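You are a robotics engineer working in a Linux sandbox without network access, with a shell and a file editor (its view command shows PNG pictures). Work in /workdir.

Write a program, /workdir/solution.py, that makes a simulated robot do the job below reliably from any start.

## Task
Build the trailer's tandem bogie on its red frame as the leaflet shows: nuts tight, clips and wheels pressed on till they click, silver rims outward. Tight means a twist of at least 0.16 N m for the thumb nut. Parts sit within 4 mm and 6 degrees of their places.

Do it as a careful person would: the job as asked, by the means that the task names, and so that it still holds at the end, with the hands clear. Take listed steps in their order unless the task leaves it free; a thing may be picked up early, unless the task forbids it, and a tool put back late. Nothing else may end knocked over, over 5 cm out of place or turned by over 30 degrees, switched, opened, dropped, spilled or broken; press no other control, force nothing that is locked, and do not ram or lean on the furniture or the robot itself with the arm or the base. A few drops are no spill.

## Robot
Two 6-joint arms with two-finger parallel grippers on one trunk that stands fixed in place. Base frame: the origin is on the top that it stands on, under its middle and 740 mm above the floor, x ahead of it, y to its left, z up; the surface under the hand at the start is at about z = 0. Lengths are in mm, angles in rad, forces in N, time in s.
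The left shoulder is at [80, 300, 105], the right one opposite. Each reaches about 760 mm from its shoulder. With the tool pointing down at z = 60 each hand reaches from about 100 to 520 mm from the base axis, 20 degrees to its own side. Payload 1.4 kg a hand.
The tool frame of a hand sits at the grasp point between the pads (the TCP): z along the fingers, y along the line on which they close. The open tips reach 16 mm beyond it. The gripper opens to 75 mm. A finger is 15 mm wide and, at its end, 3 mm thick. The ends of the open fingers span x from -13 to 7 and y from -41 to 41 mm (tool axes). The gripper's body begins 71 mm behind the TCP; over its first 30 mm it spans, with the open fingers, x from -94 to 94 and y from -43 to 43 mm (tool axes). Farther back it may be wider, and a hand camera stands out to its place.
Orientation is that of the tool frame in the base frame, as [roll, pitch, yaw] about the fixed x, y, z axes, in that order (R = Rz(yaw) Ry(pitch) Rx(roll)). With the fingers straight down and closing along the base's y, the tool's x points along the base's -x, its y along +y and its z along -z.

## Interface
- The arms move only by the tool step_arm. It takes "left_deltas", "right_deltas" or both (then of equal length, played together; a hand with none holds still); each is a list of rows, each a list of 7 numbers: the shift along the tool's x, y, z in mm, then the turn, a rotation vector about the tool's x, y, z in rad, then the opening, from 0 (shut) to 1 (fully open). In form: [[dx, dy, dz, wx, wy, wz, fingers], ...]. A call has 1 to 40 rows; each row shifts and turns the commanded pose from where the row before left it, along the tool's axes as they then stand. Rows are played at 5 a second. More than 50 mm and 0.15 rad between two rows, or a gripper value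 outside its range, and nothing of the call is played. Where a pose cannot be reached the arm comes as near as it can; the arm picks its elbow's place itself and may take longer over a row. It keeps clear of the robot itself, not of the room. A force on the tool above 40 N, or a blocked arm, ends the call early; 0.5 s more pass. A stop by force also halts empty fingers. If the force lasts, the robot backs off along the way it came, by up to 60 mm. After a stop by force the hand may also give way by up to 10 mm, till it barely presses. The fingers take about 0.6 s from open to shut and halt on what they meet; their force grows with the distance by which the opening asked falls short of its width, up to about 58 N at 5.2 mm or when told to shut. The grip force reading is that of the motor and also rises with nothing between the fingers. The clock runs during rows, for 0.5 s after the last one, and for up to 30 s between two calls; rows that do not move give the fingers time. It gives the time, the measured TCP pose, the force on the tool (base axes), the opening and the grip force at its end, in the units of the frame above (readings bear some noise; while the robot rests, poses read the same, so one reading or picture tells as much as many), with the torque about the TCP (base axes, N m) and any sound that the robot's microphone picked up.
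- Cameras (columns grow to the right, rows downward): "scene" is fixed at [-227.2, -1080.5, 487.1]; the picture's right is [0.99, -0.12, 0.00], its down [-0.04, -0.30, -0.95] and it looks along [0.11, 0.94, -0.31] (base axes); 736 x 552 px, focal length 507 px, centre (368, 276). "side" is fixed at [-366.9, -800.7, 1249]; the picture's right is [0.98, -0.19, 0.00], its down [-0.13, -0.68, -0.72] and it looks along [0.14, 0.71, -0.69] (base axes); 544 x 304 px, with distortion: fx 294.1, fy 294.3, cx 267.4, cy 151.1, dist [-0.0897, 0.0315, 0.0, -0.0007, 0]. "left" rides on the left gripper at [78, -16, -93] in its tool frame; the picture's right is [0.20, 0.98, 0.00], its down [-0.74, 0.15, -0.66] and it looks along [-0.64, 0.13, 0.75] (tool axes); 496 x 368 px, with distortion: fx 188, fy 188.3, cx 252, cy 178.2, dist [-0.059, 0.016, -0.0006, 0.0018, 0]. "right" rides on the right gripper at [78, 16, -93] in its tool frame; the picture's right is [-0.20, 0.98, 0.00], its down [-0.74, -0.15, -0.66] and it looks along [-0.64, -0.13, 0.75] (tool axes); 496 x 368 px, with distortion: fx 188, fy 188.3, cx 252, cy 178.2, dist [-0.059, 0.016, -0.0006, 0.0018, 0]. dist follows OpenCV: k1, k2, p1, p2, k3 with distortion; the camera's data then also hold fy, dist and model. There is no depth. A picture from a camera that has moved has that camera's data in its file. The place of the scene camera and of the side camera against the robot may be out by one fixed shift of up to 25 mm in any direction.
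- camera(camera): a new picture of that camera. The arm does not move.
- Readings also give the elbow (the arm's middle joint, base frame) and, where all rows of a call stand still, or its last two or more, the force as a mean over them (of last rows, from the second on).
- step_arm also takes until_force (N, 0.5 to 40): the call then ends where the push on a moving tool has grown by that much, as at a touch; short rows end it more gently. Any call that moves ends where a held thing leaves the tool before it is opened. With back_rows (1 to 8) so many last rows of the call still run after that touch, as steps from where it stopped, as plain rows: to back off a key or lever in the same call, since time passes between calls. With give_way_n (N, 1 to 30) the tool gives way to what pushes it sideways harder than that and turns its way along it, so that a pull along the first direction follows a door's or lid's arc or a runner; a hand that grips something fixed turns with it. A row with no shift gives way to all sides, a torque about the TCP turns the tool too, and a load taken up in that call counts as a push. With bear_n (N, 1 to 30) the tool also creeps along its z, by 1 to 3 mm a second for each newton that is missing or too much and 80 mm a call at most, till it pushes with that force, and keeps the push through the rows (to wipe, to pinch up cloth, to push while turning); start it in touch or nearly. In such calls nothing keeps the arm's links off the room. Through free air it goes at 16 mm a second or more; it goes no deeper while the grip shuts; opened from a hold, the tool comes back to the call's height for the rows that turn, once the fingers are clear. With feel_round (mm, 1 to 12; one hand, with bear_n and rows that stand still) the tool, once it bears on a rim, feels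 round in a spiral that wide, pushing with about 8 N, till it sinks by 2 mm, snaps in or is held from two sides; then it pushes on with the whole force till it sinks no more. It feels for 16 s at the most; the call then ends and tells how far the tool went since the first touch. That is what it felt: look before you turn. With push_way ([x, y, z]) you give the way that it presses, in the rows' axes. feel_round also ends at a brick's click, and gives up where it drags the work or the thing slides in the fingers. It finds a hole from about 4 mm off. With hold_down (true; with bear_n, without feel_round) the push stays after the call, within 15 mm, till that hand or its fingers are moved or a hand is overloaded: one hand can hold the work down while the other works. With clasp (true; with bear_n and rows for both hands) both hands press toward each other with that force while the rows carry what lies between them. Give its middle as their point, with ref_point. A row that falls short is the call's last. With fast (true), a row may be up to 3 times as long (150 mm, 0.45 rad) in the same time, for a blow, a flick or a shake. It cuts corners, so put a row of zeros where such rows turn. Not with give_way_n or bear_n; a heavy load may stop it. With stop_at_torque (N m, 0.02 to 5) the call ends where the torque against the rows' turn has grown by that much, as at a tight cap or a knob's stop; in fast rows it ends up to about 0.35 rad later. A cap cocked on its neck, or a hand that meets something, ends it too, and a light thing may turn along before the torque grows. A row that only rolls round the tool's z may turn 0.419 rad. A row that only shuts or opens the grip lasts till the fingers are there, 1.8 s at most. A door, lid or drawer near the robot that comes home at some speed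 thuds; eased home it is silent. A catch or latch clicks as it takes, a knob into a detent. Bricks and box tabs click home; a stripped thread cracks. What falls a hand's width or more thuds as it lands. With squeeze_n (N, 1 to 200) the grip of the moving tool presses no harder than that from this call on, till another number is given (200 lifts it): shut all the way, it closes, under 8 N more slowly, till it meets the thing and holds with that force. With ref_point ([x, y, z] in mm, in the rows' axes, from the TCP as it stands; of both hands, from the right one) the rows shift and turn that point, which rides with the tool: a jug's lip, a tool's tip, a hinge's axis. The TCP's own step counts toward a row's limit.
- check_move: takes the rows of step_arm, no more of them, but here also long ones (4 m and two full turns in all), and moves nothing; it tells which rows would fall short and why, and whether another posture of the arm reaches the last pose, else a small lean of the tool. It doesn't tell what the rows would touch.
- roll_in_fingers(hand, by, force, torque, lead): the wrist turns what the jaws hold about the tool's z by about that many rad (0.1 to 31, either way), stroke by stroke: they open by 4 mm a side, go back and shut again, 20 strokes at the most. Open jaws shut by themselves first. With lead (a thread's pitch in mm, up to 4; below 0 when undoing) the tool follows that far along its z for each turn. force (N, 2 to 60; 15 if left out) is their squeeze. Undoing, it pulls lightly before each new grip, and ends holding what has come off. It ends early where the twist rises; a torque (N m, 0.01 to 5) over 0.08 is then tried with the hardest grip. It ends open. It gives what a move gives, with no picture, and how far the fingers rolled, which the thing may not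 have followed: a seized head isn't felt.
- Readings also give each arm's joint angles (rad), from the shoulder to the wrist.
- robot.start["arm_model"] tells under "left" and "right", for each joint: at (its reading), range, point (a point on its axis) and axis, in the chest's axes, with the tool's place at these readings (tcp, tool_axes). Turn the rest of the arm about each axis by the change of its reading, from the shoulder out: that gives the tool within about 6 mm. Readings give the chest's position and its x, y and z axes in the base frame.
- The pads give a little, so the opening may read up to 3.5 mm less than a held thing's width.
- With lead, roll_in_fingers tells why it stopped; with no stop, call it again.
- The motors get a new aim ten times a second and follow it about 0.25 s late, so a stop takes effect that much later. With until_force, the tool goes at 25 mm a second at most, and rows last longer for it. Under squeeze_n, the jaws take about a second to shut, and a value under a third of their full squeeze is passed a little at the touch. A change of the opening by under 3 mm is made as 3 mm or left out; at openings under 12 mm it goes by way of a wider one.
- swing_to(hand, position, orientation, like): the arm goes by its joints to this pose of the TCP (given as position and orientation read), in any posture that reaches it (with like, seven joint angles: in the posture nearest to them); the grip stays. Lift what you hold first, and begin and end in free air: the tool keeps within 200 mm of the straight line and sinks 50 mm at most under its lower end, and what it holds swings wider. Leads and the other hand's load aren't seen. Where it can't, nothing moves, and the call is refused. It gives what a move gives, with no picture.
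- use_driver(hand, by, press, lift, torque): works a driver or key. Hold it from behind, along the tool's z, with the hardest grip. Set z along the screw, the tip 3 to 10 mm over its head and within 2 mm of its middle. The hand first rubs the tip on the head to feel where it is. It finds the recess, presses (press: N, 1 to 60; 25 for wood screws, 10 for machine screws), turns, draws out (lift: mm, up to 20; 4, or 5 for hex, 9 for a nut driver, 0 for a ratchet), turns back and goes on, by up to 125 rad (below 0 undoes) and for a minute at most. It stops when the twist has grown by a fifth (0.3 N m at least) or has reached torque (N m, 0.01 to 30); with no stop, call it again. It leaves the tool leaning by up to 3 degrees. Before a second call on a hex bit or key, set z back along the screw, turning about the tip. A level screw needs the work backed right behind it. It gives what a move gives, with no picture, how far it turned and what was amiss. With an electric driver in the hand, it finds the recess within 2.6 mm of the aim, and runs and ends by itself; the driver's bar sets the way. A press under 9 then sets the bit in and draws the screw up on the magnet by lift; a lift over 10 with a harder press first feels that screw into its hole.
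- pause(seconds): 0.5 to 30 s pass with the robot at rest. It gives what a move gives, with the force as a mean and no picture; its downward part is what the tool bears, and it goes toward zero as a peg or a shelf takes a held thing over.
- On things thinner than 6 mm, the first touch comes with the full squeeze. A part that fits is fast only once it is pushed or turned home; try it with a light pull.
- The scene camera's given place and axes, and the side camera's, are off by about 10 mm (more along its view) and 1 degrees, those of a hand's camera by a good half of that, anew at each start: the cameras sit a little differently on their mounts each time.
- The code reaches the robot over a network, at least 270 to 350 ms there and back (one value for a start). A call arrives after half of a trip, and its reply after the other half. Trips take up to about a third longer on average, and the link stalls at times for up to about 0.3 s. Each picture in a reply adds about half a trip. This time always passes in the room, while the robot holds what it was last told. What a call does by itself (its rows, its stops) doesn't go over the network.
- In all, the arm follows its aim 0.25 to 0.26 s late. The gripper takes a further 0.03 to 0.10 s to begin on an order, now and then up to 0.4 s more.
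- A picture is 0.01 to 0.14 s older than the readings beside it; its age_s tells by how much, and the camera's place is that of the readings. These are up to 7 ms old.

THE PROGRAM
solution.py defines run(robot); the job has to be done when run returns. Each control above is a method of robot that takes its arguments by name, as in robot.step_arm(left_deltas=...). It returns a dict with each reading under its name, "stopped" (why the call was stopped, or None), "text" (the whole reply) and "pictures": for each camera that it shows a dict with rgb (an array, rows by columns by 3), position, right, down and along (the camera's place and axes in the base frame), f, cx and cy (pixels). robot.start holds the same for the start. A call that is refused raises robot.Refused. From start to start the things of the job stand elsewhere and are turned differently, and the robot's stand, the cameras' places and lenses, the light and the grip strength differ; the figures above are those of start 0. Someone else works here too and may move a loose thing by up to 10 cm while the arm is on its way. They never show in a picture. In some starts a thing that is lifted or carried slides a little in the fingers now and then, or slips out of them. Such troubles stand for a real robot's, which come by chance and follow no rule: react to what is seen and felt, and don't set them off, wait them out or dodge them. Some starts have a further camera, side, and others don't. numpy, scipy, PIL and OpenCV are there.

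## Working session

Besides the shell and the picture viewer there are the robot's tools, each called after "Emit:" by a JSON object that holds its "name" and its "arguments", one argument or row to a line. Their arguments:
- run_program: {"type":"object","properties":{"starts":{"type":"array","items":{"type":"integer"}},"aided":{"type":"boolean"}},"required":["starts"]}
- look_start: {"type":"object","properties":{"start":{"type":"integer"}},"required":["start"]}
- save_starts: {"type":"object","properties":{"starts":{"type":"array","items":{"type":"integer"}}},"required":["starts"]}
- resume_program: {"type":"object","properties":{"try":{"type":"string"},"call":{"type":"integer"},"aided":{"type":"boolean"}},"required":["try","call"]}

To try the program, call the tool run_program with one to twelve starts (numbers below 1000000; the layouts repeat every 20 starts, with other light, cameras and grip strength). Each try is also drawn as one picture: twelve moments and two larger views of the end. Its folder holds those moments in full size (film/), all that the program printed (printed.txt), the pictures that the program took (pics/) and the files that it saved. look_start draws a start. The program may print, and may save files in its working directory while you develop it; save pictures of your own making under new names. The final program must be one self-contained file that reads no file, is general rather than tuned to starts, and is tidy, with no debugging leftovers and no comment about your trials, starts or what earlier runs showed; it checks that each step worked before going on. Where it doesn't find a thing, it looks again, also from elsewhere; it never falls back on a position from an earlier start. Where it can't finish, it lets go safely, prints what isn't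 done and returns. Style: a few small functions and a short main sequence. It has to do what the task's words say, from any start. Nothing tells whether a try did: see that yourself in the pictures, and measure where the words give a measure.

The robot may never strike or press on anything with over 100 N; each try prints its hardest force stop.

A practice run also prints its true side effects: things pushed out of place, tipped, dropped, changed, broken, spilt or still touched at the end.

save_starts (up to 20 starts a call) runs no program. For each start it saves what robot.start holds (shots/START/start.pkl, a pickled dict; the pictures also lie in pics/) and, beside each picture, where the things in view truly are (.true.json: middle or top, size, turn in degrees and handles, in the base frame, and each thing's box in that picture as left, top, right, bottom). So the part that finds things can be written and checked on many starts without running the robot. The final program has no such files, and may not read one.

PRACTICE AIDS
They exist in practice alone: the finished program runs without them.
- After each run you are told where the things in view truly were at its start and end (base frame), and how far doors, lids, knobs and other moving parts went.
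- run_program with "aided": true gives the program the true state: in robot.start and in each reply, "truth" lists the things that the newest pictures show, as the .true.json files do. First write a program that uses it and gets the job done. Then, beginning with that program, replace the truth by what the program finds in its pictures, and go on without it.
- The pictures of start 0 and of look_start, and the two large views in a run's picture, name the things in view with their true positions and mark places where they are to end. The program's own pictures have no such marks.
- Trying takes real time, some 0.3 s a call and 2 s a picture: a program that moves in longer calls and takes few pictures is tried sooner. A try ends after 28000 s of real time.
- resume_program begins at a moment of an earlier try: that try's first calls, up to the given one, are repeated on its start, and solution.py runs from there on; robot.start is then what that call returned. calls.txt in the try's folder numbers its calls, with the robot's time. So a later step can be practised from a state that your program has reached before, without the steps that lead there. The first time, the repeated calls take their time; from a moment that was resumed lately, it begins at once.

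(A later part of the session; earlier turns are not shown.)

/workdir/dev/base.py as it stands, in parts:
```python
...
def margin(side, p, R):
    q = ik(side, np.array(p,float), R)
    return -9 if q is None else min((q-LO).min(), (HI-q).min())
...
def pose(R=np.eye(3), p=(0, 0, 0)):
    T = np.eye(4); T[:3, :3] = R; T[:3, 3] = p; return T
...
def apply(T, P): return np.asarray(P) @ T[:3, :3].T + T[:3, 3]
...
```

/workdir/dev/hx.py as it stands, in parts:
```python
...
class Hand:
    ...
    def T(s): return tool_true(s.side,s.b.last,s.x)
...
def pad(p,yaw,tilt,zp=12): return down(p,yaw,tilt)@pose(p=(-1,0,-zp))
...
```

```bash
cd /workdir
cd dev; cat > t.py <<'E'
from hx import *
import json,glob
def best(side,p,yaws,tilts=range(-45,30,5),zp=12):
    m=[(margin(side,*(lambda T:(T[:3,3],T[:3,:3]))(pad(p,y,t,zp))),t) for y in yaws for t in tilts]
    ok=[t for a,t in m if a>.12]
    return '  - ' if not ok else '%4d'%min(ok,key=abs)
for s in range(20):
    for f in glob.glob(f'../shots/{s}/pics/*.true.json'):
        for t in json.load(open(f))['things']:
            if t['name']=='bogie frame': F=pose(Rz(t['yaw']),(*t['centre'][:2],0)); fy=t['yaw']
    out=f'{s:2d} {F[0,3]:4.0f} {F[1,3]:4.0f} {fy:5.0f} '
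    for name,ps,yaws in (('spr',[(x,0,70) for x in(-34,34)],(fy+90,fy-90)),('axle',[(0,y,72) for y in(-52,52)],(fy,fy+180)),('whl',[(x,y,85) for x in(-73,73) for y in(-52,52)],(fy+90,fy-90))):
        out+=' |'+name+' '+' ;'.join(''.join(best(a,apply(F,p),yaws) for a in BASE) for p in ps)
    out+=' |nut '+' ; '.join(' '.join('%3d'%(10*sum(margin(a,apply(F,(x,0,83)),Rz(y)@DOWN)>.1 for y in range(0,360,10))) for a in BASE) for x in (-34,34))
    print(out)
E
python t.py
```

```text
 0  296   -6   -89  |spr    0   0 ;   0   0 |axle    0   0 ;  -5   0 |whl    0  -5 ;   0 -15 ;   0   0 ; -20   0 |nut 230 240 ; 180 240
 1  370  -70   -90  |spr  -10   0 ; -25   0 |axle  -10   0 ; -25  -5 |whl    0   0 ; -15 -15 ;  20   0 ; -45  -5 |nut  40 230 ;   0 240
 2  191 -101    16  |spr   -5   0 ;  -5   0 |axle   -    0 ;   0   0 |whl  -15   0 ;   0   0 ; -15   0 ;   0   0 |nut 140 250 ; 130 240
 3  362  -78   -87  |spr  -10   0 ; -25   0 |axle  -10   0 ; -20   0 |whl    0   0 ; -15 -15 ;  20   0 ; -45  -5 |nut  40 230 ;   0 240
 4  309 -134   117  |spr   -    0 ;  -    0 |axle  -20   0 ; -15   0 |whl   -    0 ;  -    0 ;   0   0 ;   0   0 |nut   0 240 ;   0 230
 5  401   66   -82  |spr    0 -25 ;  -5 -15 |axle    0 -10 ; -10 -35 |whl    0 -25 ;  -5 -45 ; -10  -5 ; -20 -20 |nut 230   0 ;  80   0
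 6  241  -81   119  |spr   -    0 ;   0   0 |axle   -5   0 ;  -5   0 |whl   -    0 ;  -    0 ;   0   0 ;   0   0 |nut  40 240 ; 240 240
 7  277  -17   -93  |spr    0   0 ;   0   0 |axle    0   0 ;  -5   0 |whl    0   0 ;   0 -10 ;   0   0 ; -15   0 |nut 240 240 ; 180 240
 8  453  -30    -4  |spr  -15 -10 ; -35 -20 |axle  -30 -10 ; -15 -20 |whl  -20   0 ;  -5 -15 ;  -   15 ; -45 -45 |nut   0  60 ;   0   0
 9  254 -120    80  |spr  -20   0 ;  -5   0 |axle  -15   0 ;  -5   0 |whl  -40   0 ;  15   0 ; -10   0 ;   0   0 |nut   0 240 ; 100 240
10  370  -70   -90  |spr  -10   0 ; -25   0 |axle  -10   0 ; -25  -5 |whl    0   0 ; -15 -15 ;  20   0 ; -45  -5 |nut  40 230 ;   0 240
11  462   13  -176  |spr  -25 -35 ; -10 -15 |axle  -10 -30 ; -25 -15 |whl   20  -  ;  -   -  ;  -5 -20 ; -15  -5 |nut   0   0 ;   0   0
12  370  -70   -90  |spr  -10   0 ; -25   0 |axle  -10   0 ; -25  -5 |whl    0   0 ; -15 -15 ;  20   0 ; -45  -5 |nut  40 230 ;   0 240
13  304  -75    94  |spr    5   0 ;   0   0 |axle  -15   0 ;  -5   0 |whl   25   0 ;  20   0 ;  -5  -5 ;   0   0 |nut   0 240 ; 160 240
14  198  -22   178  |spr    0   0 ;   0   0 |axle    0   0 ;   0   0 |whl    0   0 ; -10   0 ;   0   0 ;   0   0 |nut 240 240 ; 240 240
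15  346  -66    93  |spr  -20   0 ;  -5   0 |axle  -20   0 ;  -5   0 |whl  -40   0 ;  15   0 ; -10 -10 ;   0   0 |nut   0 240 ;  80 240
16  370  -20   -90  |spr   -5  -5 ; -15   0 |axle   -5   0 ; -15 -10 |whl    0 -10 ; -10 -25 ; -15   0 ; -30  -5 |nut 140  80 ;   0 230
17  387  -25    96  |spr  -20  -5 ;  -5 -10 |axle  -20 -15 ;  -5   0 |whl  -35 -10 ;  15   0 ; -10 -25 ;   0 -10 |nut   0 220 ;  90  70
18  273 -113   106  |spr   -    0 ;   0   0 |axle  -15   0 ; -10   0 |whl   -    0 ;  -    0 ;   0   0 ;   0   0 |nut   0 240 ; 100 240
19  370  -77   -89  |spr  -10   0 ; -25   0 |axle  -10   0 ; -25  -5 |whl    0   0 ; -15 -15 ;  20   0 ; -45  -5 |nut  20 230 ;   0 230
```

```bash
cd /workdir; ls; wc -l dev/*.py
```

```text
dev
pics
runs
shots
solution.py
start0
  207 dev/base.py
   24 dev/calfit.py
   14 dev/cam.py
   16 dev/crop.py
   15 dev/e1.py
  102 dev/geo.py
  111 dev/hx.py
   32 dev/kin.py
   26 dev/layouts.py
   10 dev/show.py
   15 dev/t.py
  100 dev/vis.py
   31 dev/xarm.py
   30 dev/xlib.py
  733 total
```

```bash
cd /workdir; cat dev/base.py
```

```text
import numpy as np, cv2, pickle, os, time
from scipy.spatial.transform import Rotation as Rot
np.set_printoptions(precision=2, suppress=True, linewidth=200)
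def rpy(o): return Rot.from_euler('xyz', o).as_matrix()
def rv(v): return Rot.from_rotvec(v).as_matrix()
def logR(R): return Rot.from_matrix(R).as_rotvec()
DOWN = np.diag([-1., 1, -1])
def Rz(a): return rv([0,0,np.radians(a)])
def Ry(a): return rv([0,np.radians(a),0])
def Rx(a): return rv([np.radians(a),0,0])
class Arm:
    def __init__(s, robot, side):
        s.r, s.side = robot, side
        s.last = robot.start
        s.p = np.array(s.last[side+'_position']); s.R = rpy(s.last[side+'_orientation']); s.g = s.last[side+'_opening']/75
    def meas(s): return np.array(s.last[s.side+'_position']), rpy(s.last[s.side+'_orientation'])
    def rows(s, p, R, g, mm=40, rad=.14):
        n = int(max(1, np.ceil(np.linalg.norm(p-s.p)/mm), np.ceil(np.linalg.norm(logR(s.R.T@R))/rad)))
        w = logR(s.R.T@R)/n; d = (p-s.p)/n; Rk = s.R; out=[]
        for k in range(n):
            out.append([*(Rk.T@d), *w, g]); Rk = Rk@rv(w)
        return [[float(v) for v in r] for r in out]
    def go(s, p=None, R=None, g=None, mm=40, rad=.14, **kw):
        p = s.p if p is None else np.array(p, float); R = s.R if R is None else R; g = s.g if g is None else g
        rows = s.rows(p, R, g, mm, rad)
        s.last = s.r.step_arm(**{s.side+'_deltas': rows}, **kw)
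        s.p, s.R, s.g = p, R, g
        mp, mR = s.meas()
        print(s.side, 'cmd', p, 'err', mp-p, np.degrees(logR(mR@R.T)), 'F', s.last[s.side+'_force'], 'stop', s.last['stopped'], 't', s.last['t'], list(s.last.get('pictures',{})))
        return s.last
BASE = {'left': np.array([60., 300, 105]), 'right': np.array([60., -300, 105])}
SIGN = {'left': -1, 'right': 1}
LO = np.array([-2.583, -1.536, .035, -1.536, .035, -2.059]); HI = np.array([3.019, 2.059, 3.054, 1.536, 3.107, 2.059])
def rz(a): c,s=np.cos(a),np.sin(a); return np.array([[c,-s,0],[s,c,0],[0,0,1]])
def ry(a): c,s=np.cos(a),np.sin(a); return np.array([[c,0,s],[0,1,0],[-s,0,c]])
def rx(a): c,s=np.cos(a),np.sin(a); return np.array([[1,0,0],[0,c,-s],[0,s,c]])
def fk(side, q, full=False):
    s = SIGN[side]
    R1 = rz(s*q[0]); p2 = BASE[side]+R1@[20,0,0]
    R2 = R1@ry(q[1]); p3 = p2+R2@[0,0,264]
    R3 = R2@ry(q[2]); p4 = p3+R3@[-60,0,245]
    R4 = R3@ry(q[3]); p5 = p4+R4@[0,0,74]
    R5 = R4@rx(s*(q[4]-np.pi/2))
    R6 = R5@rz(s*q[5]); p = p5+R6@[44,0,166.3]
    if full: return p, R6, [BASE[side],p2,p3,p4,p5,p5], [s*R1[:,2],R1[:,1],R1[:,1],R1[:,1],s*R4[:,0],s*R5[:,2]]
    return p, R6
def ik(side, p, R):
    s = SIGN[side]
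    w = p-R@[44,0,166.3]-BASE[side]
    a = np.arctan2(w[1], w[0]); M = rz(-a)@R
    z = M[:,2]
    b = -np.arcsin(np.clip(z[1],-1,1)); t = np.arctan2(z[0], z[2]) % (2*np.pi)
    N = (ry(t)@rx(b)).T@M; c = np.arctan2(N[1,0], N[0,0])
    r, h = np.hypot(w[0], w[1])-20-74*np.sin(t), w[2]-74*np.cos(t)
    d = np.hypot(r,h); l1, l2 = 264, np.hypot(60,245)
    k = (d*d-l1*l1-l2*l2)/(2*l1*l2)
    if abs(k) > 1: return None
    e = np.arccos(k); q2 = np.arctan2(r,h)-np.arctan2(l2*np.sin(e), l1+l2*np.cos(e)); q3 = e+np.arctan2(60,245)
    return np.array([s*a, q2, q3, t-q2-q3, np.pi/2+s*b, s*c])
def margin(side, p, R):
    q = ik(side, np.array(p,float), R)
    return -9 if q is None else min((q-LO).min(), (HI-q).min())
def cam_axes(pic): return np.array([pic['right'],pic['down'],pic['along']]).T
def cam_K(pic): return np.array([[pic['f'],0,pic['cx']],[0,pic.get('fy',pic['f']),pic['cy']],[0,0,1.]]), np.array(pic.get('dist',np.zeros(5)),float)
def ray(pic, uv):
    K,D=cam_K(pic); n=cv2.undistortPointsIter(np.array(uv,float).reshape(-1,1,2),K,D,None,None,(3,30,1e-8)).reshape(-1,2)
    return np.c_[n,np.ones(len(n))]@cam_axes(pic).T
def onz(pic, uv, z=0):
    d=ray(pic,uv); p=np.array(pic['position']); return p+d*((z-p[2])/d[:,2])[:,None]
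def proj(pic, P):
    K,D=cam_K(pic); c=(np.array(P,float).reshape(-1,3)-pic['position'])@cam_axes(pic)
    return cv2.projectPoints(c,np.zeros(3),np.zeros(3),K,D)[0].reshape(-1,2)
def loadpic(f):
    import json
    d=json.load(open(f.replace('.png','.json'))); d={k:(np.array(v) if isinstance(v,list) else v) for k,v in d.items()}
    d['rgb']=cv2.imread(f)[:,:,::-1].copy(); return d
LOG=[]
CAMP={'left':np.array([78,-16,-93.]),'right':np.array([78,16,-93.])}
CAMR={'left':Rot.from_euler('xyz',[-41.08,0,78.3],degrees=True).as_matrix(),'right':Rot.from_euler('xyz',[-41.08,0,101.7],degrees=True).as_matrix()}
class JArm(Arm):
    def q(s): return np.delete(s.last[s.side+'_joint angles'],2)
    def path(s,poses,g=None,**kw):
        g=s.g if g is None else g; rows=[]
        for p,R in poses:
            rows+=s.rows(p,R,g,45,.14); s.p,s.R=p,R
        s.g=g
        for k in range(0,len(rows),40):
            s.last=s.r.step_arm(**{s.side+'_deltas':rows[k:k+40]},**kw)
            if s.last['stopped'] or any('short' in str(v) for k_,v in s.last.items() if k_=='text'): print('!!',s.last['stopped'],[l for l in s.last['text'].split('\n') if 'short' in l])
        LOG.append(('move',s.side,s.p,s.R,{k:v for k,v in s.last.items() if k not in('pictures','text','truth')}))
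        return s.last
    def jpath(s,q1):
        q0=ik(s.side,s.p,s.R); n=int(np.ceil(np.abs(q1-q0).max()/.09))+1
        return [fk(s.side,q0+(q1-q0)*t) for t in np.linspace(0,1,n+1)[1:]]
    def jgo(s,q1,g=None): return s.path(s.jpath(q1),g)
    def shot(s,tag=''):
        pic=s.r.camera(camera=s.side)['pictures'][s.side]
        LOG.append(('pic',s.side,tag,pic,{k:v for k,v in s.last.items() if k not in('pictures','text','truth')}))
        return pic
def save(): pickle.dump(LOG,open('log.pkl','wb'))
def campix(side,p,R,P):
    c=CAMR[side].T@(R.T@(P-p)-CAMP[side]); return np.array([252+188*c[0]/c[2],178+188*c[1]/c[2]]),c[2]
SURVEY=np.radians([[20,-20,110,80,85,-10],[45,25,65,75,90,-80],[45,-15,115,80,120,-110],[-20,-30,120,65,90,-80],[-35,-5,95,80,90,-85],[-25,5,90,75,80,65],[-40,-15,85,80,45,90],[-45,5,105,80,35,100],[-15,15,90,70,45,90],[25,0,110,55,55,100],[35,20,75,75,80,100]])
PARK=np.radians([-70,-20,112,80,90,0])
class MArm(JArm):
    def sync(s): s.p,s.R=s.meas()
    def jgo(s,q,g=None): s.sync(); return JArm.jgo(s,q,g)
from scipy.spatial import ConvexHull
def pose(R=np.eye(3), p=(0, 0, 0)):
    T = np.eye(4); T[:3, :3] = R; T[:3, 3] = p; return T
def inv(T): return pose(T[:3, :3].T, -T[:3, :3].T @ T[:3, 3])
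def apply(T, P): return np.asarray(P) @ T[:3, :3].T + T[:3, 3]
def twist(x): return pose(rv(x[3:]), x[:3])
def untwist(T): return np.r_[T[:3, 3], logR(T[:3, :3])]
def box(x, y, z): return np.array([[a, b, c] for a in x for b in y for c in z], float)
def drum(r, z, at=(0, 0), n=32):
    a = np.arange(n) * 2 * np.pi / n
    return np.array([[at[0] + k * np.cos(t), at[1] + k * np.sin(t), h] for k, h in zip(np.broadcast_to(r, len(z)), z) for t in a])
class Model:
    def __init__(s, solids, step=2., keep=None):
        s.solids = [np.asarray(p, float) for p, _ in solids]; s.paints = [c for _, c in solids]
        hulls = [ConvexHull(p) for p in s.solids]
        planes = [np.unique(h.equations.round(5), axis=0) for h in hulls]
        n = max(map(len, planes))
        s.planes = np.array([np.resize(p, (n, 4)) for p in planes])
        rows = []; s.src = []
        for k, h in enumerate(hulls):
            for f, (tri, nb) in enumerate(zip(h.simplices, h.neighbors)):
                for j, g in enumerate(nb):
                    n1, n2 = h.equations[f, :3], h.equations[g, :3]
                    if g < f or n1 @ n2 > .9999: continue
                    ia, ib = np.delete(tri, j); a, b = h.points[ia], h.points[ib]
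                    L = np.linalg.norm(b - a); m = max(1, int(round(L / step)))
                    for t in (np.arange(m) + .5) / m:
                        rows.append([*(a + t * (b - a)), *((b - a) / L), *n1, *n2, k, L / m]); s.src.append((k, ia, ib, t))
        rows = np.array(rows); own = rows[:, 12].astype(int)
        depth = (rows[:, :3] @ s.planes[..., :3].transpose(0, 2, 1) + s.planes[:, None, :, 3]).max(2)
        same = np.array(s.paints)[:, None] == np.array(s.paints)[own]
        depth[own, np.arange(len(own))] = 9
        ok = (depth > np.where(same, .02, -.02)).all(0)
        if keep: ok &= keep(rows[:, :3])
        rows = rows[ok]; s.src = [x for x, o in zip(s.src, ok) if o]
        s.P, s.D, s.N1, s.N2, s.own, s.len = rows[:, :3], rows[:, 3:6], rows[:, 6:9], rows[:, 9:12], own[ok], rows[:, 13]
        s.sharp = (s.N1 * s.N2).sum(1) < .9
    def hides(s, eye, P, slack=.15):
        d = eye - P; L = np.linalg.norm(d, axis=1)
        N = s.planes[..., :3].astype(np.float32)
        a = N @ P.T.astype(np.float32) + (s.planes[..., 3:] + slack).astype(np.float32); b = N @ (d / L[:, None]).T.astype(np.float32)
        t = -a / np.where(np.abs(b) < 1e-6, 1e-6, b)
        t0 = np.where(b < -1e-6, t, 0).max(1); t1 = np.where(b >= -1e-6, t, 1e9).min(1)
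        return (np.maximum(t0, 0) < np.minimum(t1, L)).any(0)
    def edges(s, eye):
        e = eye - s.P; e /= np.linalg.norm(e, axis=1)[:, None]
        f1, f2 = (s.N1 * e).sum(1), (s.N2 * e).sum(1)
        rim = (f1 > 0) != (f2 > 0)
        i = np.flatnonzero(rim | (s.sharp & (f1 > .1) & (f2 > .1)))
        i = i[~s.hides(eye, s.P[i])]
        return i, rim[i]
class View:
    def __init__(s, pic, T=None):
        s.T = pose(cam_axes(pic), pic['position']) if T is None else T
        U,_,V=np.linalg.svd(s.T[:3,:3]); s.T[:3,:3]=U@V
        s.rgb = pic['rgb'].astype(np.float32); s.f = np.array([pic['f'], pic.get('fy', pic['f'])]); s.c = np.array([pic['cx'], pic['cy']]) - .5
        s.k = pic.get('dist', np.zeros(5)); s.cover = []
    def pix(s, C):
        n = C[..., :2] / np.maximum(C[..., 2:], 1); x, y = n[..., 0], n[..., 1]; r = np.minimum(x * x + y * y, 4); k = s.k
        w = 1 + r * (k[0] + r * (k[1] + r * k[4]))
        return np.stack([x * w + 2 * k[2] * x * y + k[3] * (r + 2 * x * x), y * w + k[2] * (r + 2 * y * y) + 2 * k[3] * x * y], -1) * s.f + s.c
    def project(s, P): return s.pix(apply(inv(s.T), P))
def sample(img, uv):
    return cv2.remap(img, uv[..., 0].astype(np.float32), uv[..., 1].astype(np.float32), cv2.INTER_CUBIC, borderMode=cv2.BORDER_REPLICATE)
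def visible(model, T, v):
    i, rim = model.edges(apply(inv(T), v.T[:3, 3]))
    M = inv(v.T) @ T; C = apply(M, model.P[i]); uv = v.pix(C)
    ok = (C[:, 2] > 15) & (uv > 3).all(1) & (uv < np.array(v.rgb.shape[1::-1]) - 4).all(1)
    for m, Tm in v.cover:
        A = inv(Tm); ok &= ~m.hides(apply(A, v.T[:3, 3]), apply(A @ T, model.P[i]), -1.5)
    i, rim, C, uv = i[ok], rim[ok], C[ok], uv[ok]
    d = v.pix(C + .1 * model.D[i] @ M[:3, :3].T) - uv; L = np.linalg.norm(d, axis=1) + 1e-9
    n = np.c_[-d[:, 1], d[:, 0]] / L[:, None]
    out = v.pix(C + .1 * (model.N1[i] + model.N2[i]) @ M[:3, :3].T) - uv
    n *= np.where((n * out).sum(1) < 0, -1, 1)[:, None]
    return i, rim, uv, n, L * 10 * model.len[i]
def search(v, uv, n, reach, score=None):
    s = np.arange(-reach - 1.5, reach + 1.6, .5)
    at = uv[:, None] + s[None, :, None] * n[:, None]; t = np.c_[-n[:, 1], n[:, 0]][:, None] * .7
    C = (sample(v.rgb, at) + sample(v.rgb, at + t) + sample(v.rgb, at - t)) / 3
    g = np.linalg.norm(C[:, 3:] - C[:, :-3], axis=2) / 1.5; s = (s[3:] + s[:-3]) / 2
    peak = (g[:, 1:-1] >= g[:, 2:]) & (g[:, 1:-1] > g[:, :-2])
    q = np.sqrt(g[:, 1:-1]) * peak * np.exp(-(s[1:-1] / reach) ** 2)
    if score: q = q * score(uv[:, None] + s[None, 1:-1, None] * n[:, None])
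    j = q.argmax(1) + 1; r = np.arange(len(uv))
    a, b, c = g[r, j - 1], g[r, j], g[r, j + 1]
    return s[j] + .25 * (a - c) / np.minimum(a - 2 * b + c, -1e-6), b * (q.max(1) > 0)
def draw(v, items, sc=3, roi=None):
    im = cv2.resize(v.rgb.astype(np.uint8)[:, :, ::-1], None, fx=sc, fy=sc, interpolation=cv2.INTER_CUBIC); U=[]
    for m, T in items:
        i, rim, uv, n, L = visible(m, T, v); U.append(uv)
        for p, r in zip(uv, rim): cv2.circle(im, tuple(int(round(x)) for x in (p + .5) * sc - .5), 1 if sc>4 else 0, (0, 255, 0) if r else (255, 255, 0), -1)
    if roi is not None:
        c = np.concatenate(U).mean(0) if len(roi) == 2 else roi[2:]
        im = cv2.getRectSubPix(im, (roi[0] * sc, roi[1] * sc), tuple(float(int(x * sc)) for x in c))
    return im[::-1, ::-1]
def sheet(ims, cols, f='dev/v.png'):
    h = max(i.shape[0] for i in ims); w = max(i.shape[1] for i in ims); o = np.zeros((h * ((len(ims) + cols - 1) // cols), w * cols, 3), np.uint8)
    for k, i in enumerate(ims): o[k // cols * h:k // cols * h + i.shape[0], k % cols * w:k % cols * w + i.shape[1]] = i
    cv2.imwrite(f, o)
```

```bash
cd /workdir; cat dev/geo.py; cat dev/hx.py
```

```text
from base import *
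def bundle(make, par, free, groups, reaches, score=None, verbose=True, step=2., prior=None, keep=None):
    """groups: list of [views, T]; fits every T and the shape parameters"""
    for reach in reaches:
        cache = {}
        def get(arg):
            if arg not in cache:
                if arg is not None: par['arg'] = arg
                m = Model(make(par), step, keep); dP = []
                for k in free:
                    S = [np.asarray(p,float) for p, _ in make({**par, k: par[k] + .01})]
                    dP.append((np.array([S[a][ia] * (1 - t) + S[a][ib] * t for a, ia, ib, t in m.src]) - m.P) / .01)
                cache[arg] = m, dP
            return cache[arg]
        nf = len(free); H = np.eye(nf + 6 * len(groups)) * 1e-3; g = np.zeros(len(H)); R = []
        H[:nf,:nf]+=np.eye(nf)*.3
        for gi, G in enumerate(groups):
            views, T = G[:2]; idx = np.r_[np.arange(nf), nf + 6 * gi + np.arange(6)]
            for v in views:
                m, dP = get(getattr(v, 'arg', None))
                i, rim, uv, n, L = visible(m, T, v)
                if len(i) < 5: continue
                off, st = search(v, uv, n, reach, score and (lambda at: score(v, m, i, rim, n, at)))
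                w = np.minimum(L, 3) * np.clip(st / 15, 0, 1) ** 2 / (1 + (off / (reach / 4)) ** 2) ** 2
                M = inv(v.T) @ T; P = m.P[i]
                d = [x[i] for x in dP] + [np.broadcast_to(e, P.shape) for e in np.eye(3)] + [np.cross(e, P) for e in np.eye(3)]
                J = np.array([((v.pix(apply(M, P + 1e-4 * x)) - uv) * n).sum(1) / 1e-4 for x in d]).T
                H[np.ix_(idx, idx)] += J.T @ (J * w[:, None]); g[idx] += J.T @ (w * off); R.append(np.median(np.abs(off[st>10])) if (st>10).any() else 9)
            if prior is not None:
                W = 1 / np.array(prior) ** 2; j = idx[nf:]; H[j, j] += W; g[j] += W * untwist(inv(T) @ G[2])
        x = np.linalg.solve(H, g)
        for k, dx in zip(free, x): par[k] += dx
        for gi, G in enumerate(groups): G[1] = G[1] @ twist(x[nf + 6 * gi:nf + 6 * gi + 6])
    if verbose: print({k: round(float(par[k]), 2) for k in free}, 'res', np.round(np.median(R), 2), np.round(max(R), 2))
    return Model(make(par), step, keep), R
def frame(p):
    S = [(box((-55, 55), (-125, 125), (0, p['pl'])), 'plate')]
    for s in (-1, 1):
        x = s * p['x']
        S += [(box((x - p['rw'], x + p['rw']), (-p['rl'], p['rl']), (p['pl'], p['rh'])), 'red'),
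              (np.r_[box((x - p['sw'], x + p['sw']), (-p['sb'], p['sb']), (p['rh'],)), box((x - p['sw'], x + p['sw']), (-p['st'], p['st']), (p['sh'],))], 'red'),
              (drum(p['sr'], (p['sh'], p['top']), (x, 0), 16), 'steel')]
        S += [(box((x + e * p['cw'], x + e * p['sw']), (-p['st'], p['st']), (p['sh'], p['ch'])), 'red') for e in (-1, 1)]
    S += [(box((-p['x'], p['x']), (y * p['cy'] - p['cr'], y * p['cy'] + p['cr']), (p['pl'], p['crh'])), 'red') for y in (-1, 0, 1)]
    return S
def redness(v):
    if not hasattr(v,'red'):
        c = v.rgb + 5; v.red = np.clip((np.log(c[..., 0] / np.maximum(c[..., 1],c[...,2])) - .4) / .4, 0, 1).astype(np.float32)
    return v.red
def redscore(v, m, i, rim, n, at):
    red = (np.array(m.paints)[m.own[i]] == 'red')[:, None]; r = redness(v)
    a, b = np.clip(sample(r, at - 2 * n[:, None]),0,1), np.clip(sample(r, at + 2 * n[:, None]),0,1)
    return np.where(red, np.where(rim[:, None], a * (1.15 - b), a * b), 1 - a)
def coarse(m, T, v):
    im = np.zeros(v.rgb.shape[:2], np.float32)
    for p, c in zip(m.solids, m.paints):
        if c == 'red': cv2.fillConvexPoly(im, cv2.convexHull(v.project(apply(T, p)).round().astype(np.int32)), 1)
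    sc = cv2.matchTemplate(cv2.copyMakeBorder(cv2.GaussianBlur(redness(v),(0,0),3), 40, 40, 40, 40, 0), im, cv2.TM_CCORR)
    dy, dx = np.array(np.unravel_index(sc.argmax(), sc.shape)) - 40
    d = apply(inv(v.T), T[:3, 3])[2]
    return pose(p=v.T[:3, :3] @ [dx * d / 188, dy * d / 188, 0]) @ T
def tool_true(side,rd,x):
    p,R=fk(side,ik(side,np.array(rd[side+'_position']),rpy(rd[side+'_orientation']))+x[:6]); B=pose(p=BASE[side])
    return B@twist(x[12:18])@inv(B)@pose(R,p)
def cam_true(side,rd,x): return tool_true(side,rd,x)@pose(CAMR[side],CAMP[side])@twist(x[6:12])
def rectify(v,T,o,a,b,ra,rb,sc=4,grid=10,gam=.6):
    A,B=np.meshgrid(np.arange(ra[0],ra[1],1/sc),np.arange(rb[1],rb[0],-1/sc))
    P=np.array(o,float)+A[...,None]*np.array(a)+B[...,None]*np.array(b)
    im=np.clip(sample(v.rgb,v.project(apply(T,P))),0,255); im=(255*(im/255)**gam).astype(np.uint8)[:,:,::-1].copy()
    for x in range(int(np.ceil(ra[0]/grid))*grid,ra[1],grid):
        u=int((x-ra[0])*sc); cv2.putText(im,str(x),(u-8,10),0,.33,(0,0,255),1) if x%(2*grid)==0 else 0
        for y in range(int(np.ceil(rb[0]/grid))*grid,rb[1],grid):
            w=int((rb[1]-y)*sc); cv2.circle(im,(u,w),2 if x==0 or y==0 else 1,(0,255,0),-1); cv2.putText(im,str(y),(0,w+4),0,.33,(0,0,255),1) if y%(2*grid)==0 else 0
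    return im

def fingers(p):
    g=p['arg']/2; S=[]
    ring=lambda z,xf,xb,yi,yo,yb: [[xf,yi,z],[xf,yo,z],[xb,yi,z],[xb,yb,z]]
    a=ring(16,p['f0'],p['b0'],p['i0'],p['o0'],p['o0']); b=ring(p['z1'],p['f1'],p['b1'],p['i1'],p['o1'],p['o1']); c=ring(p['z2'],p['f2'],p['b2'],p['i2'],p['o2'],p['o2'])
    for s in (-1,1):
        S+=[((np.array(x,float)+[0,g,0])*[1,s,1],'dark') for x in (a+b,b+c)]
    return S
def darkscore(v,m,i,rim,n,at):
    L=np.log(v.rgb.mean(2)+5); a,b=sample(L,at-2*n[:,None]),sample(L,at+2*n[:,None])
    return np.clip((b-a)/.4,0,1)*rim[:,None]*np.clip((np.log(130)-a)/.3,0,1)
def spring(p):
    w=p['w']; S=[]; n=p.get('n',5); h=p['h']
    for k in range(n):
        S.append((box((-w,w),(-p[f'l{k}'],p[f'l{k}']),(h*k/n,h*(k+1)/n)),'dark'))
    for s in (-1,1):
        S.append((box((-w-.3,w+.3),(s*p['b0'],s*p['b1']),(-.0,h+.3)),'steel'))
        for e in (-1,1):
            y=lambda d:s*p['fy']+e*d
            S.append((np.r_[box((-p['fw'],p['fw']),(y(p['fi']),y(p['fo'])),(h,p['fc'])),box((-p['fw'],p['fw']),(y(p['ft']),y(p['fo'])),(p['fh'],))],'steel'))
    S.append((drum(p['r'],(h-.1,h+.05),n=16),'hole'))
    return S
def axle(p):
    X=lambda P:P[:,[2,0,1]]
    S=[(box((-p['d0'],p['d0']),(-p['b'],p['b']),(-p['b'],p['b'])),'dark')]
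    for s in (-1,1):
        S+=[(X(drum(p['R'],(s*p['d0'],s*p['d1']))),'grey'),(X(drum(p['r'],(s*p['d1'],s*p['e']),n=16)),'steel')]
    return S
import sys; sys.path.insert(0,'/workdir/dev')
from geo import *
X0=pickle.load(open('/workdir/dev/X0.pkl','rb'))
FRP=dict(pl=8,x=34,rw=4.9,rl=115,rh=25.8,sw=10,sb=34,st=20,sh=40,sr=3,top=69.2,cw=8,ch=46.2,cy=105.5,cr=5.9,crh=23.5)
FRAME=Model(frame(FRP))
FT0=pose(Rz(-89),(296,-6,0))
class Bot:
    def __init__(s,robot): s.r=robot; s.last=robot.start; s.truth={}; s.L=Hand(s,'left'); s.R=Hand(s,'right'); s.note(robot.start)
    def note(s,r):
        s.seen=r.get('truth',[])
    def tell(s,*names):
        for t in s.seen:
            if any(n in t['name'] for n in names): print('   T',t['name'],t['centre'],t['yaw'],t['tilt'],{k:v for k,v in t.items() if k not in('name','centre','yaw','tilt','size','box','foot_top_z')})
class Hand:
    def __init__(s,b,side): s.b,s.side,s.x=b,side,X0[side]; s.g=min(1,s.get('opening')/75); s.g=0 if s.get('gripper_force')>5 else s.g
    def get(s,k): return s.b.last[s.side+'_'+k]
    def read(s): return pose(rpy(s.get('orientation')),s.get('position'))
    def q(s): T=s.read(); return ik(s.side,T[:3,3],T[:3,:3])
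    def T(s): return tool_true(s.side,s.b.last,s.x)
    def qof(s,T):
        B=pose(p=BASE[s.side]); A=B@inv(twist(s.x[12:18]))@inv(B)@T; q=ik(s.side,A[:3,3],A[:3,:3])
        return None if q is None else q-s.x[:6]
    def marg(s,T):
        q=s.qof(T); return -9 if q is None else min((q-LO).min(),(HI-q).min())
    def P(s,q): p,R=fk(s.side,q); return pose(R,p)
    def rows(s,Ps,g,mm=45,rad=.14):
        A=s.read(); rows=[]
        for B in Ps:
            w=logR(A[:3,:3].T@B[:3,:3]); d=B[:3,3]-A[:3,3]; n=int(max(1,np.ceil(np.linalg.norm(d)/mm),np.ceil(np.linalg.norm(w)/rad))); R=A[:3,:3]
            for k in range(n): rows.append([float(v) for v in [*(R.T@d/n),*(w/n),g]]); R=R@rv(w/n)
            A=B
        return rows
    def send(s,rows,tag='',**kw):
        for k in range(0,len(rows),40):
            s.b.last=s.b.r.step_arm(**{s.side+'_deltas':rows[k:k+40]},**kw)
            if s.b.last['stopped']: break
        s.log(tag,rows,kw); return s.b.last
    def log(s,tag='',rows=None,kw=None):
        r=s.b.last; LOG.append(('move',s.side,rows,kw,{k:v for k,v in r.items() if k not in('pictures','truth')}))
        ex=[l for l in r['text'].split('\n') if l.strip() and not l.startswith(('left_','right_','t:','chest')) and 'joints allow' not in l]
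        ex=[l for l in ex if l]
        if tag or ex or r['stopped']: print(tag,s.side[0],'t',r['t'],'p',s.T()[:3,3],'F',s.get('force'),'M',s.get('wrist_torque'),'o',s.get('opening'),s.get('gripper_force'),'|',r['stopped'],ex)
    def line(s,T,g=None,mm=45,tag='',**kw):
        s.g=s.g if g is None else g
        return s.send(s.rows([s.P(s.qof(T))],s.g,mm),tag,**kw)
    def jgo(s,q1,g=None):
        s.g=s.g if g is None else g; q0=s.q(); n=int(np.ceil(np.abs(q1-q0).max()/.09))+1
        return s.send(s.rows([s.P(q0+(q1-q0)*t) for t in np.linspace(0,1,n+1)[1:]],s.g))
    def err(s,T): A=s.T(); return A[:3,3]-T[:3,3],np.degrees(logR(A[:3,:3]@T[:3,:3].T))
    def settle(s,T,tol=.5,n=6):
        for k in range(n):
            e,w=s.err(T)
            if np.abs(e).max()<tol and np.abs(w).max()<tol: break
            s.line(T)
        print('  settle',k,*s.err(T))
    def goto(s,T,g=None,tol=1.,n=3):
        assert s.marg(T)>.03,(s.side,T,s.qof(T))
        s.jgo(s.qof(T),g); s.settle(T,tol,n)
    def creep(s,T,step=4,tag='',**kw):
        A=s.T(); n=int(np.ceil(np.linalg.norm(T[:3,3]-A[:3,3])/step)); 
        d=T[:3,3]-A[:3,3]; u=np.eye(3)[np.abs(d).argmax()]*np.sign(d[np.abs(d).argmax()]) if 'axis' not in kw else kw.pop('axis'); L=d@u
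        for k in range(1,n+1):
            B=pose(p=-u*L*(1-k/n))@T; r=s.line(B,**kw)
            if tag: print('   ',tag,*s.err(B),s.get('force'))
            if r['stopped']: return True
    def grip(s,g,tag='grip',**kw): s.g=g; return s.send([[0,0,0,0,0,0,g]],tag,**kw)
    def look(s,tag=''):
        r=s.b.r.camera(camera=s.side); s.b.note(r); pic=r['pictures'][s.side]
        LOG.append(('pic',s.side,tag,pic,{k:v for k,v in s.b.last.items() if k not in('pictures','text','truth')}))
        return View(pic,cam_true(s.side,s.b.last,s.x))
def down(p,yaw,tilt=0): return pose(Rz(yaw)@DOWN@Ry(tilt),p)
def up(T,h): return pose(p=(0,0,h))@T
def fitframe(v,T=FT0):
    G=[[[v],T]]; bundle(frame,dict(FRP),[],G,[6,4,2,2],redscore,False); return G[0][1]
SPP=dict(w=7,n=4,h=12,l0=27.5,l1=37,l2=48,l3=64,b0=24,b1=27.5,fy=52.4,fw=7,fi=5.75,fo=8.25,fc=20,ft=7.2,fh=22.4,r=3.6)
def washer(p): return [(drum(p['R'],(0,p['h'])),'steel'),(drum(p['r'],(p['h']-.1,p['h']+.05),n=16),'hole')]
def clip(p): return [(box((-7,7),(-12,12),(0,15)),'orange')]
AXP=dict(d0=47,d1=60,b=5,R=16,r=3,e=85)
def wheel(p): return [(drum([p['R']-3,p['R'],p['R'],p['R']-3],(-13,-10,10,13))[:,[2,0,1]],'dark')]
MOD={'spring':(spring,SPP),'washer':(washer,dict(R=9,h=8,r=3.5)),'nut':(washer,dict(R=12.5,h=11,r=3)),'clip':(clip,{}),'axle':(axle,AXP),'wheel':(wheel,dict(R=43))}
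FINP=pickle.load(open('/workdir/dev/fin.pkl','rb'))
def locate(H,v,kind,T,rng=12):
    make,p=MOD[kind]; m=Model(make(p)); v.cover=[(Model(fingers({**FINP,'arg':H.get('opening')})),H.T())]
    i,rim,uv,n,L=visible(m,T,v); best=[]
    for dx in np.arange(-rng,rng+.1,1):
        for dy in np.arange(-rng,rng+.1,1):
            u=v.project(apply(pose(p=(dx,dy,0))@T,m.P[i]))[:,None]
            g=np.linalg.norm(sample(v.rgb,u+n[:,None])-sample(v.rgb,u-n[:,None]),axis=2)[:,0]
            best.append(((np.sqrt(g)*L).sum(),dx,dy))
    _,dx,dy=max(best); print('  locate',kind,dx,dy); return pose(p=(dx,dy,0))@T
def truthof(b,name,near):
    c=[t for t in b.seen if name in t['name']]
    return min(c,key=lambda t:np.linalg.norm(np.array(t['centre'])-near)) if c else None
def pick(H,kind,p,pyaw,yaw,tilt,z,g,hover=45,**kw):
    G=down((p[0],p[1],z),yaw,tilt)
    H.goto(up(G,hover),g); v=H.look('pre '+kind); T=locate(H,v,kind,pose(Rz(pyaw),p)); G[:2,3]=T[:2,3]
    H.creep(G,12); H.settle(G,.7,4); H.look('at '+kind); H.grip(0,**kw); H.line(up(G,hover+20),tag='lift'); return G
def inhand(H,name,S,dz):
    H.look('hover '+name); A=H.T(); t=truthof(H.b,name,A[:3,3]); d=np.array(t['centre'])-A[:3,3]; print('  inhand',name,d,t['yaw'],t['tilt']); return pose(p=(-d[0],-d[1],0))@S
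def pad(p,yaw,tilt,zp=12): return down(p,yaw,tilt)@pose(p=(-1,0,-zp))
def pick(H,kind,p,pyaw,yaw,tilt,z,g,hover=45,**kw):
    G=pad((p[0],p[1],z),yaw,tilt)
    H.goto(up(G,hover),g); v=H.look('pre '+kind); T=locate(H,v,kind,pose(Rz(pyaw),p)); G=pad((*T[:2,3],z),yaw,tilt)
    H.creep(G,12); H.settle(G,.7,4); H.look('at '+kind); H.grip(0,**kw); H.line(up(G,hover+20),tag='lift'); return G
def inhand(H,name,S,aim):
    H.look('hover '+name); A=H.T(); t=truthof(H.b,name,A[:3,3]); d=np.array(t['centre'])-A[:3,3]; print('  inhand',name,d,t['yaw'],t['tilt']); return pose(S[:3,:3],np.array(aim)-d)
def arc(H,S,a0,a1,dz=0,step=7.5,tilt=0,**kw):
    n=int(np.ceil(abs(a1-a0)/step))
    Ps=[H.P(H.qof(down(S+[0,0,dz*t],a0+(a1-a0)*t,tilt))) for t in np.linspace(0,1,n+1)[1:]]
    return H.send(H.rows(Ps,H.g),**kw)
def yawof(H): R=H.T()[:3,:3]; return np.degrees(np.arctan2(-R[0,1],R[1,1]))
```

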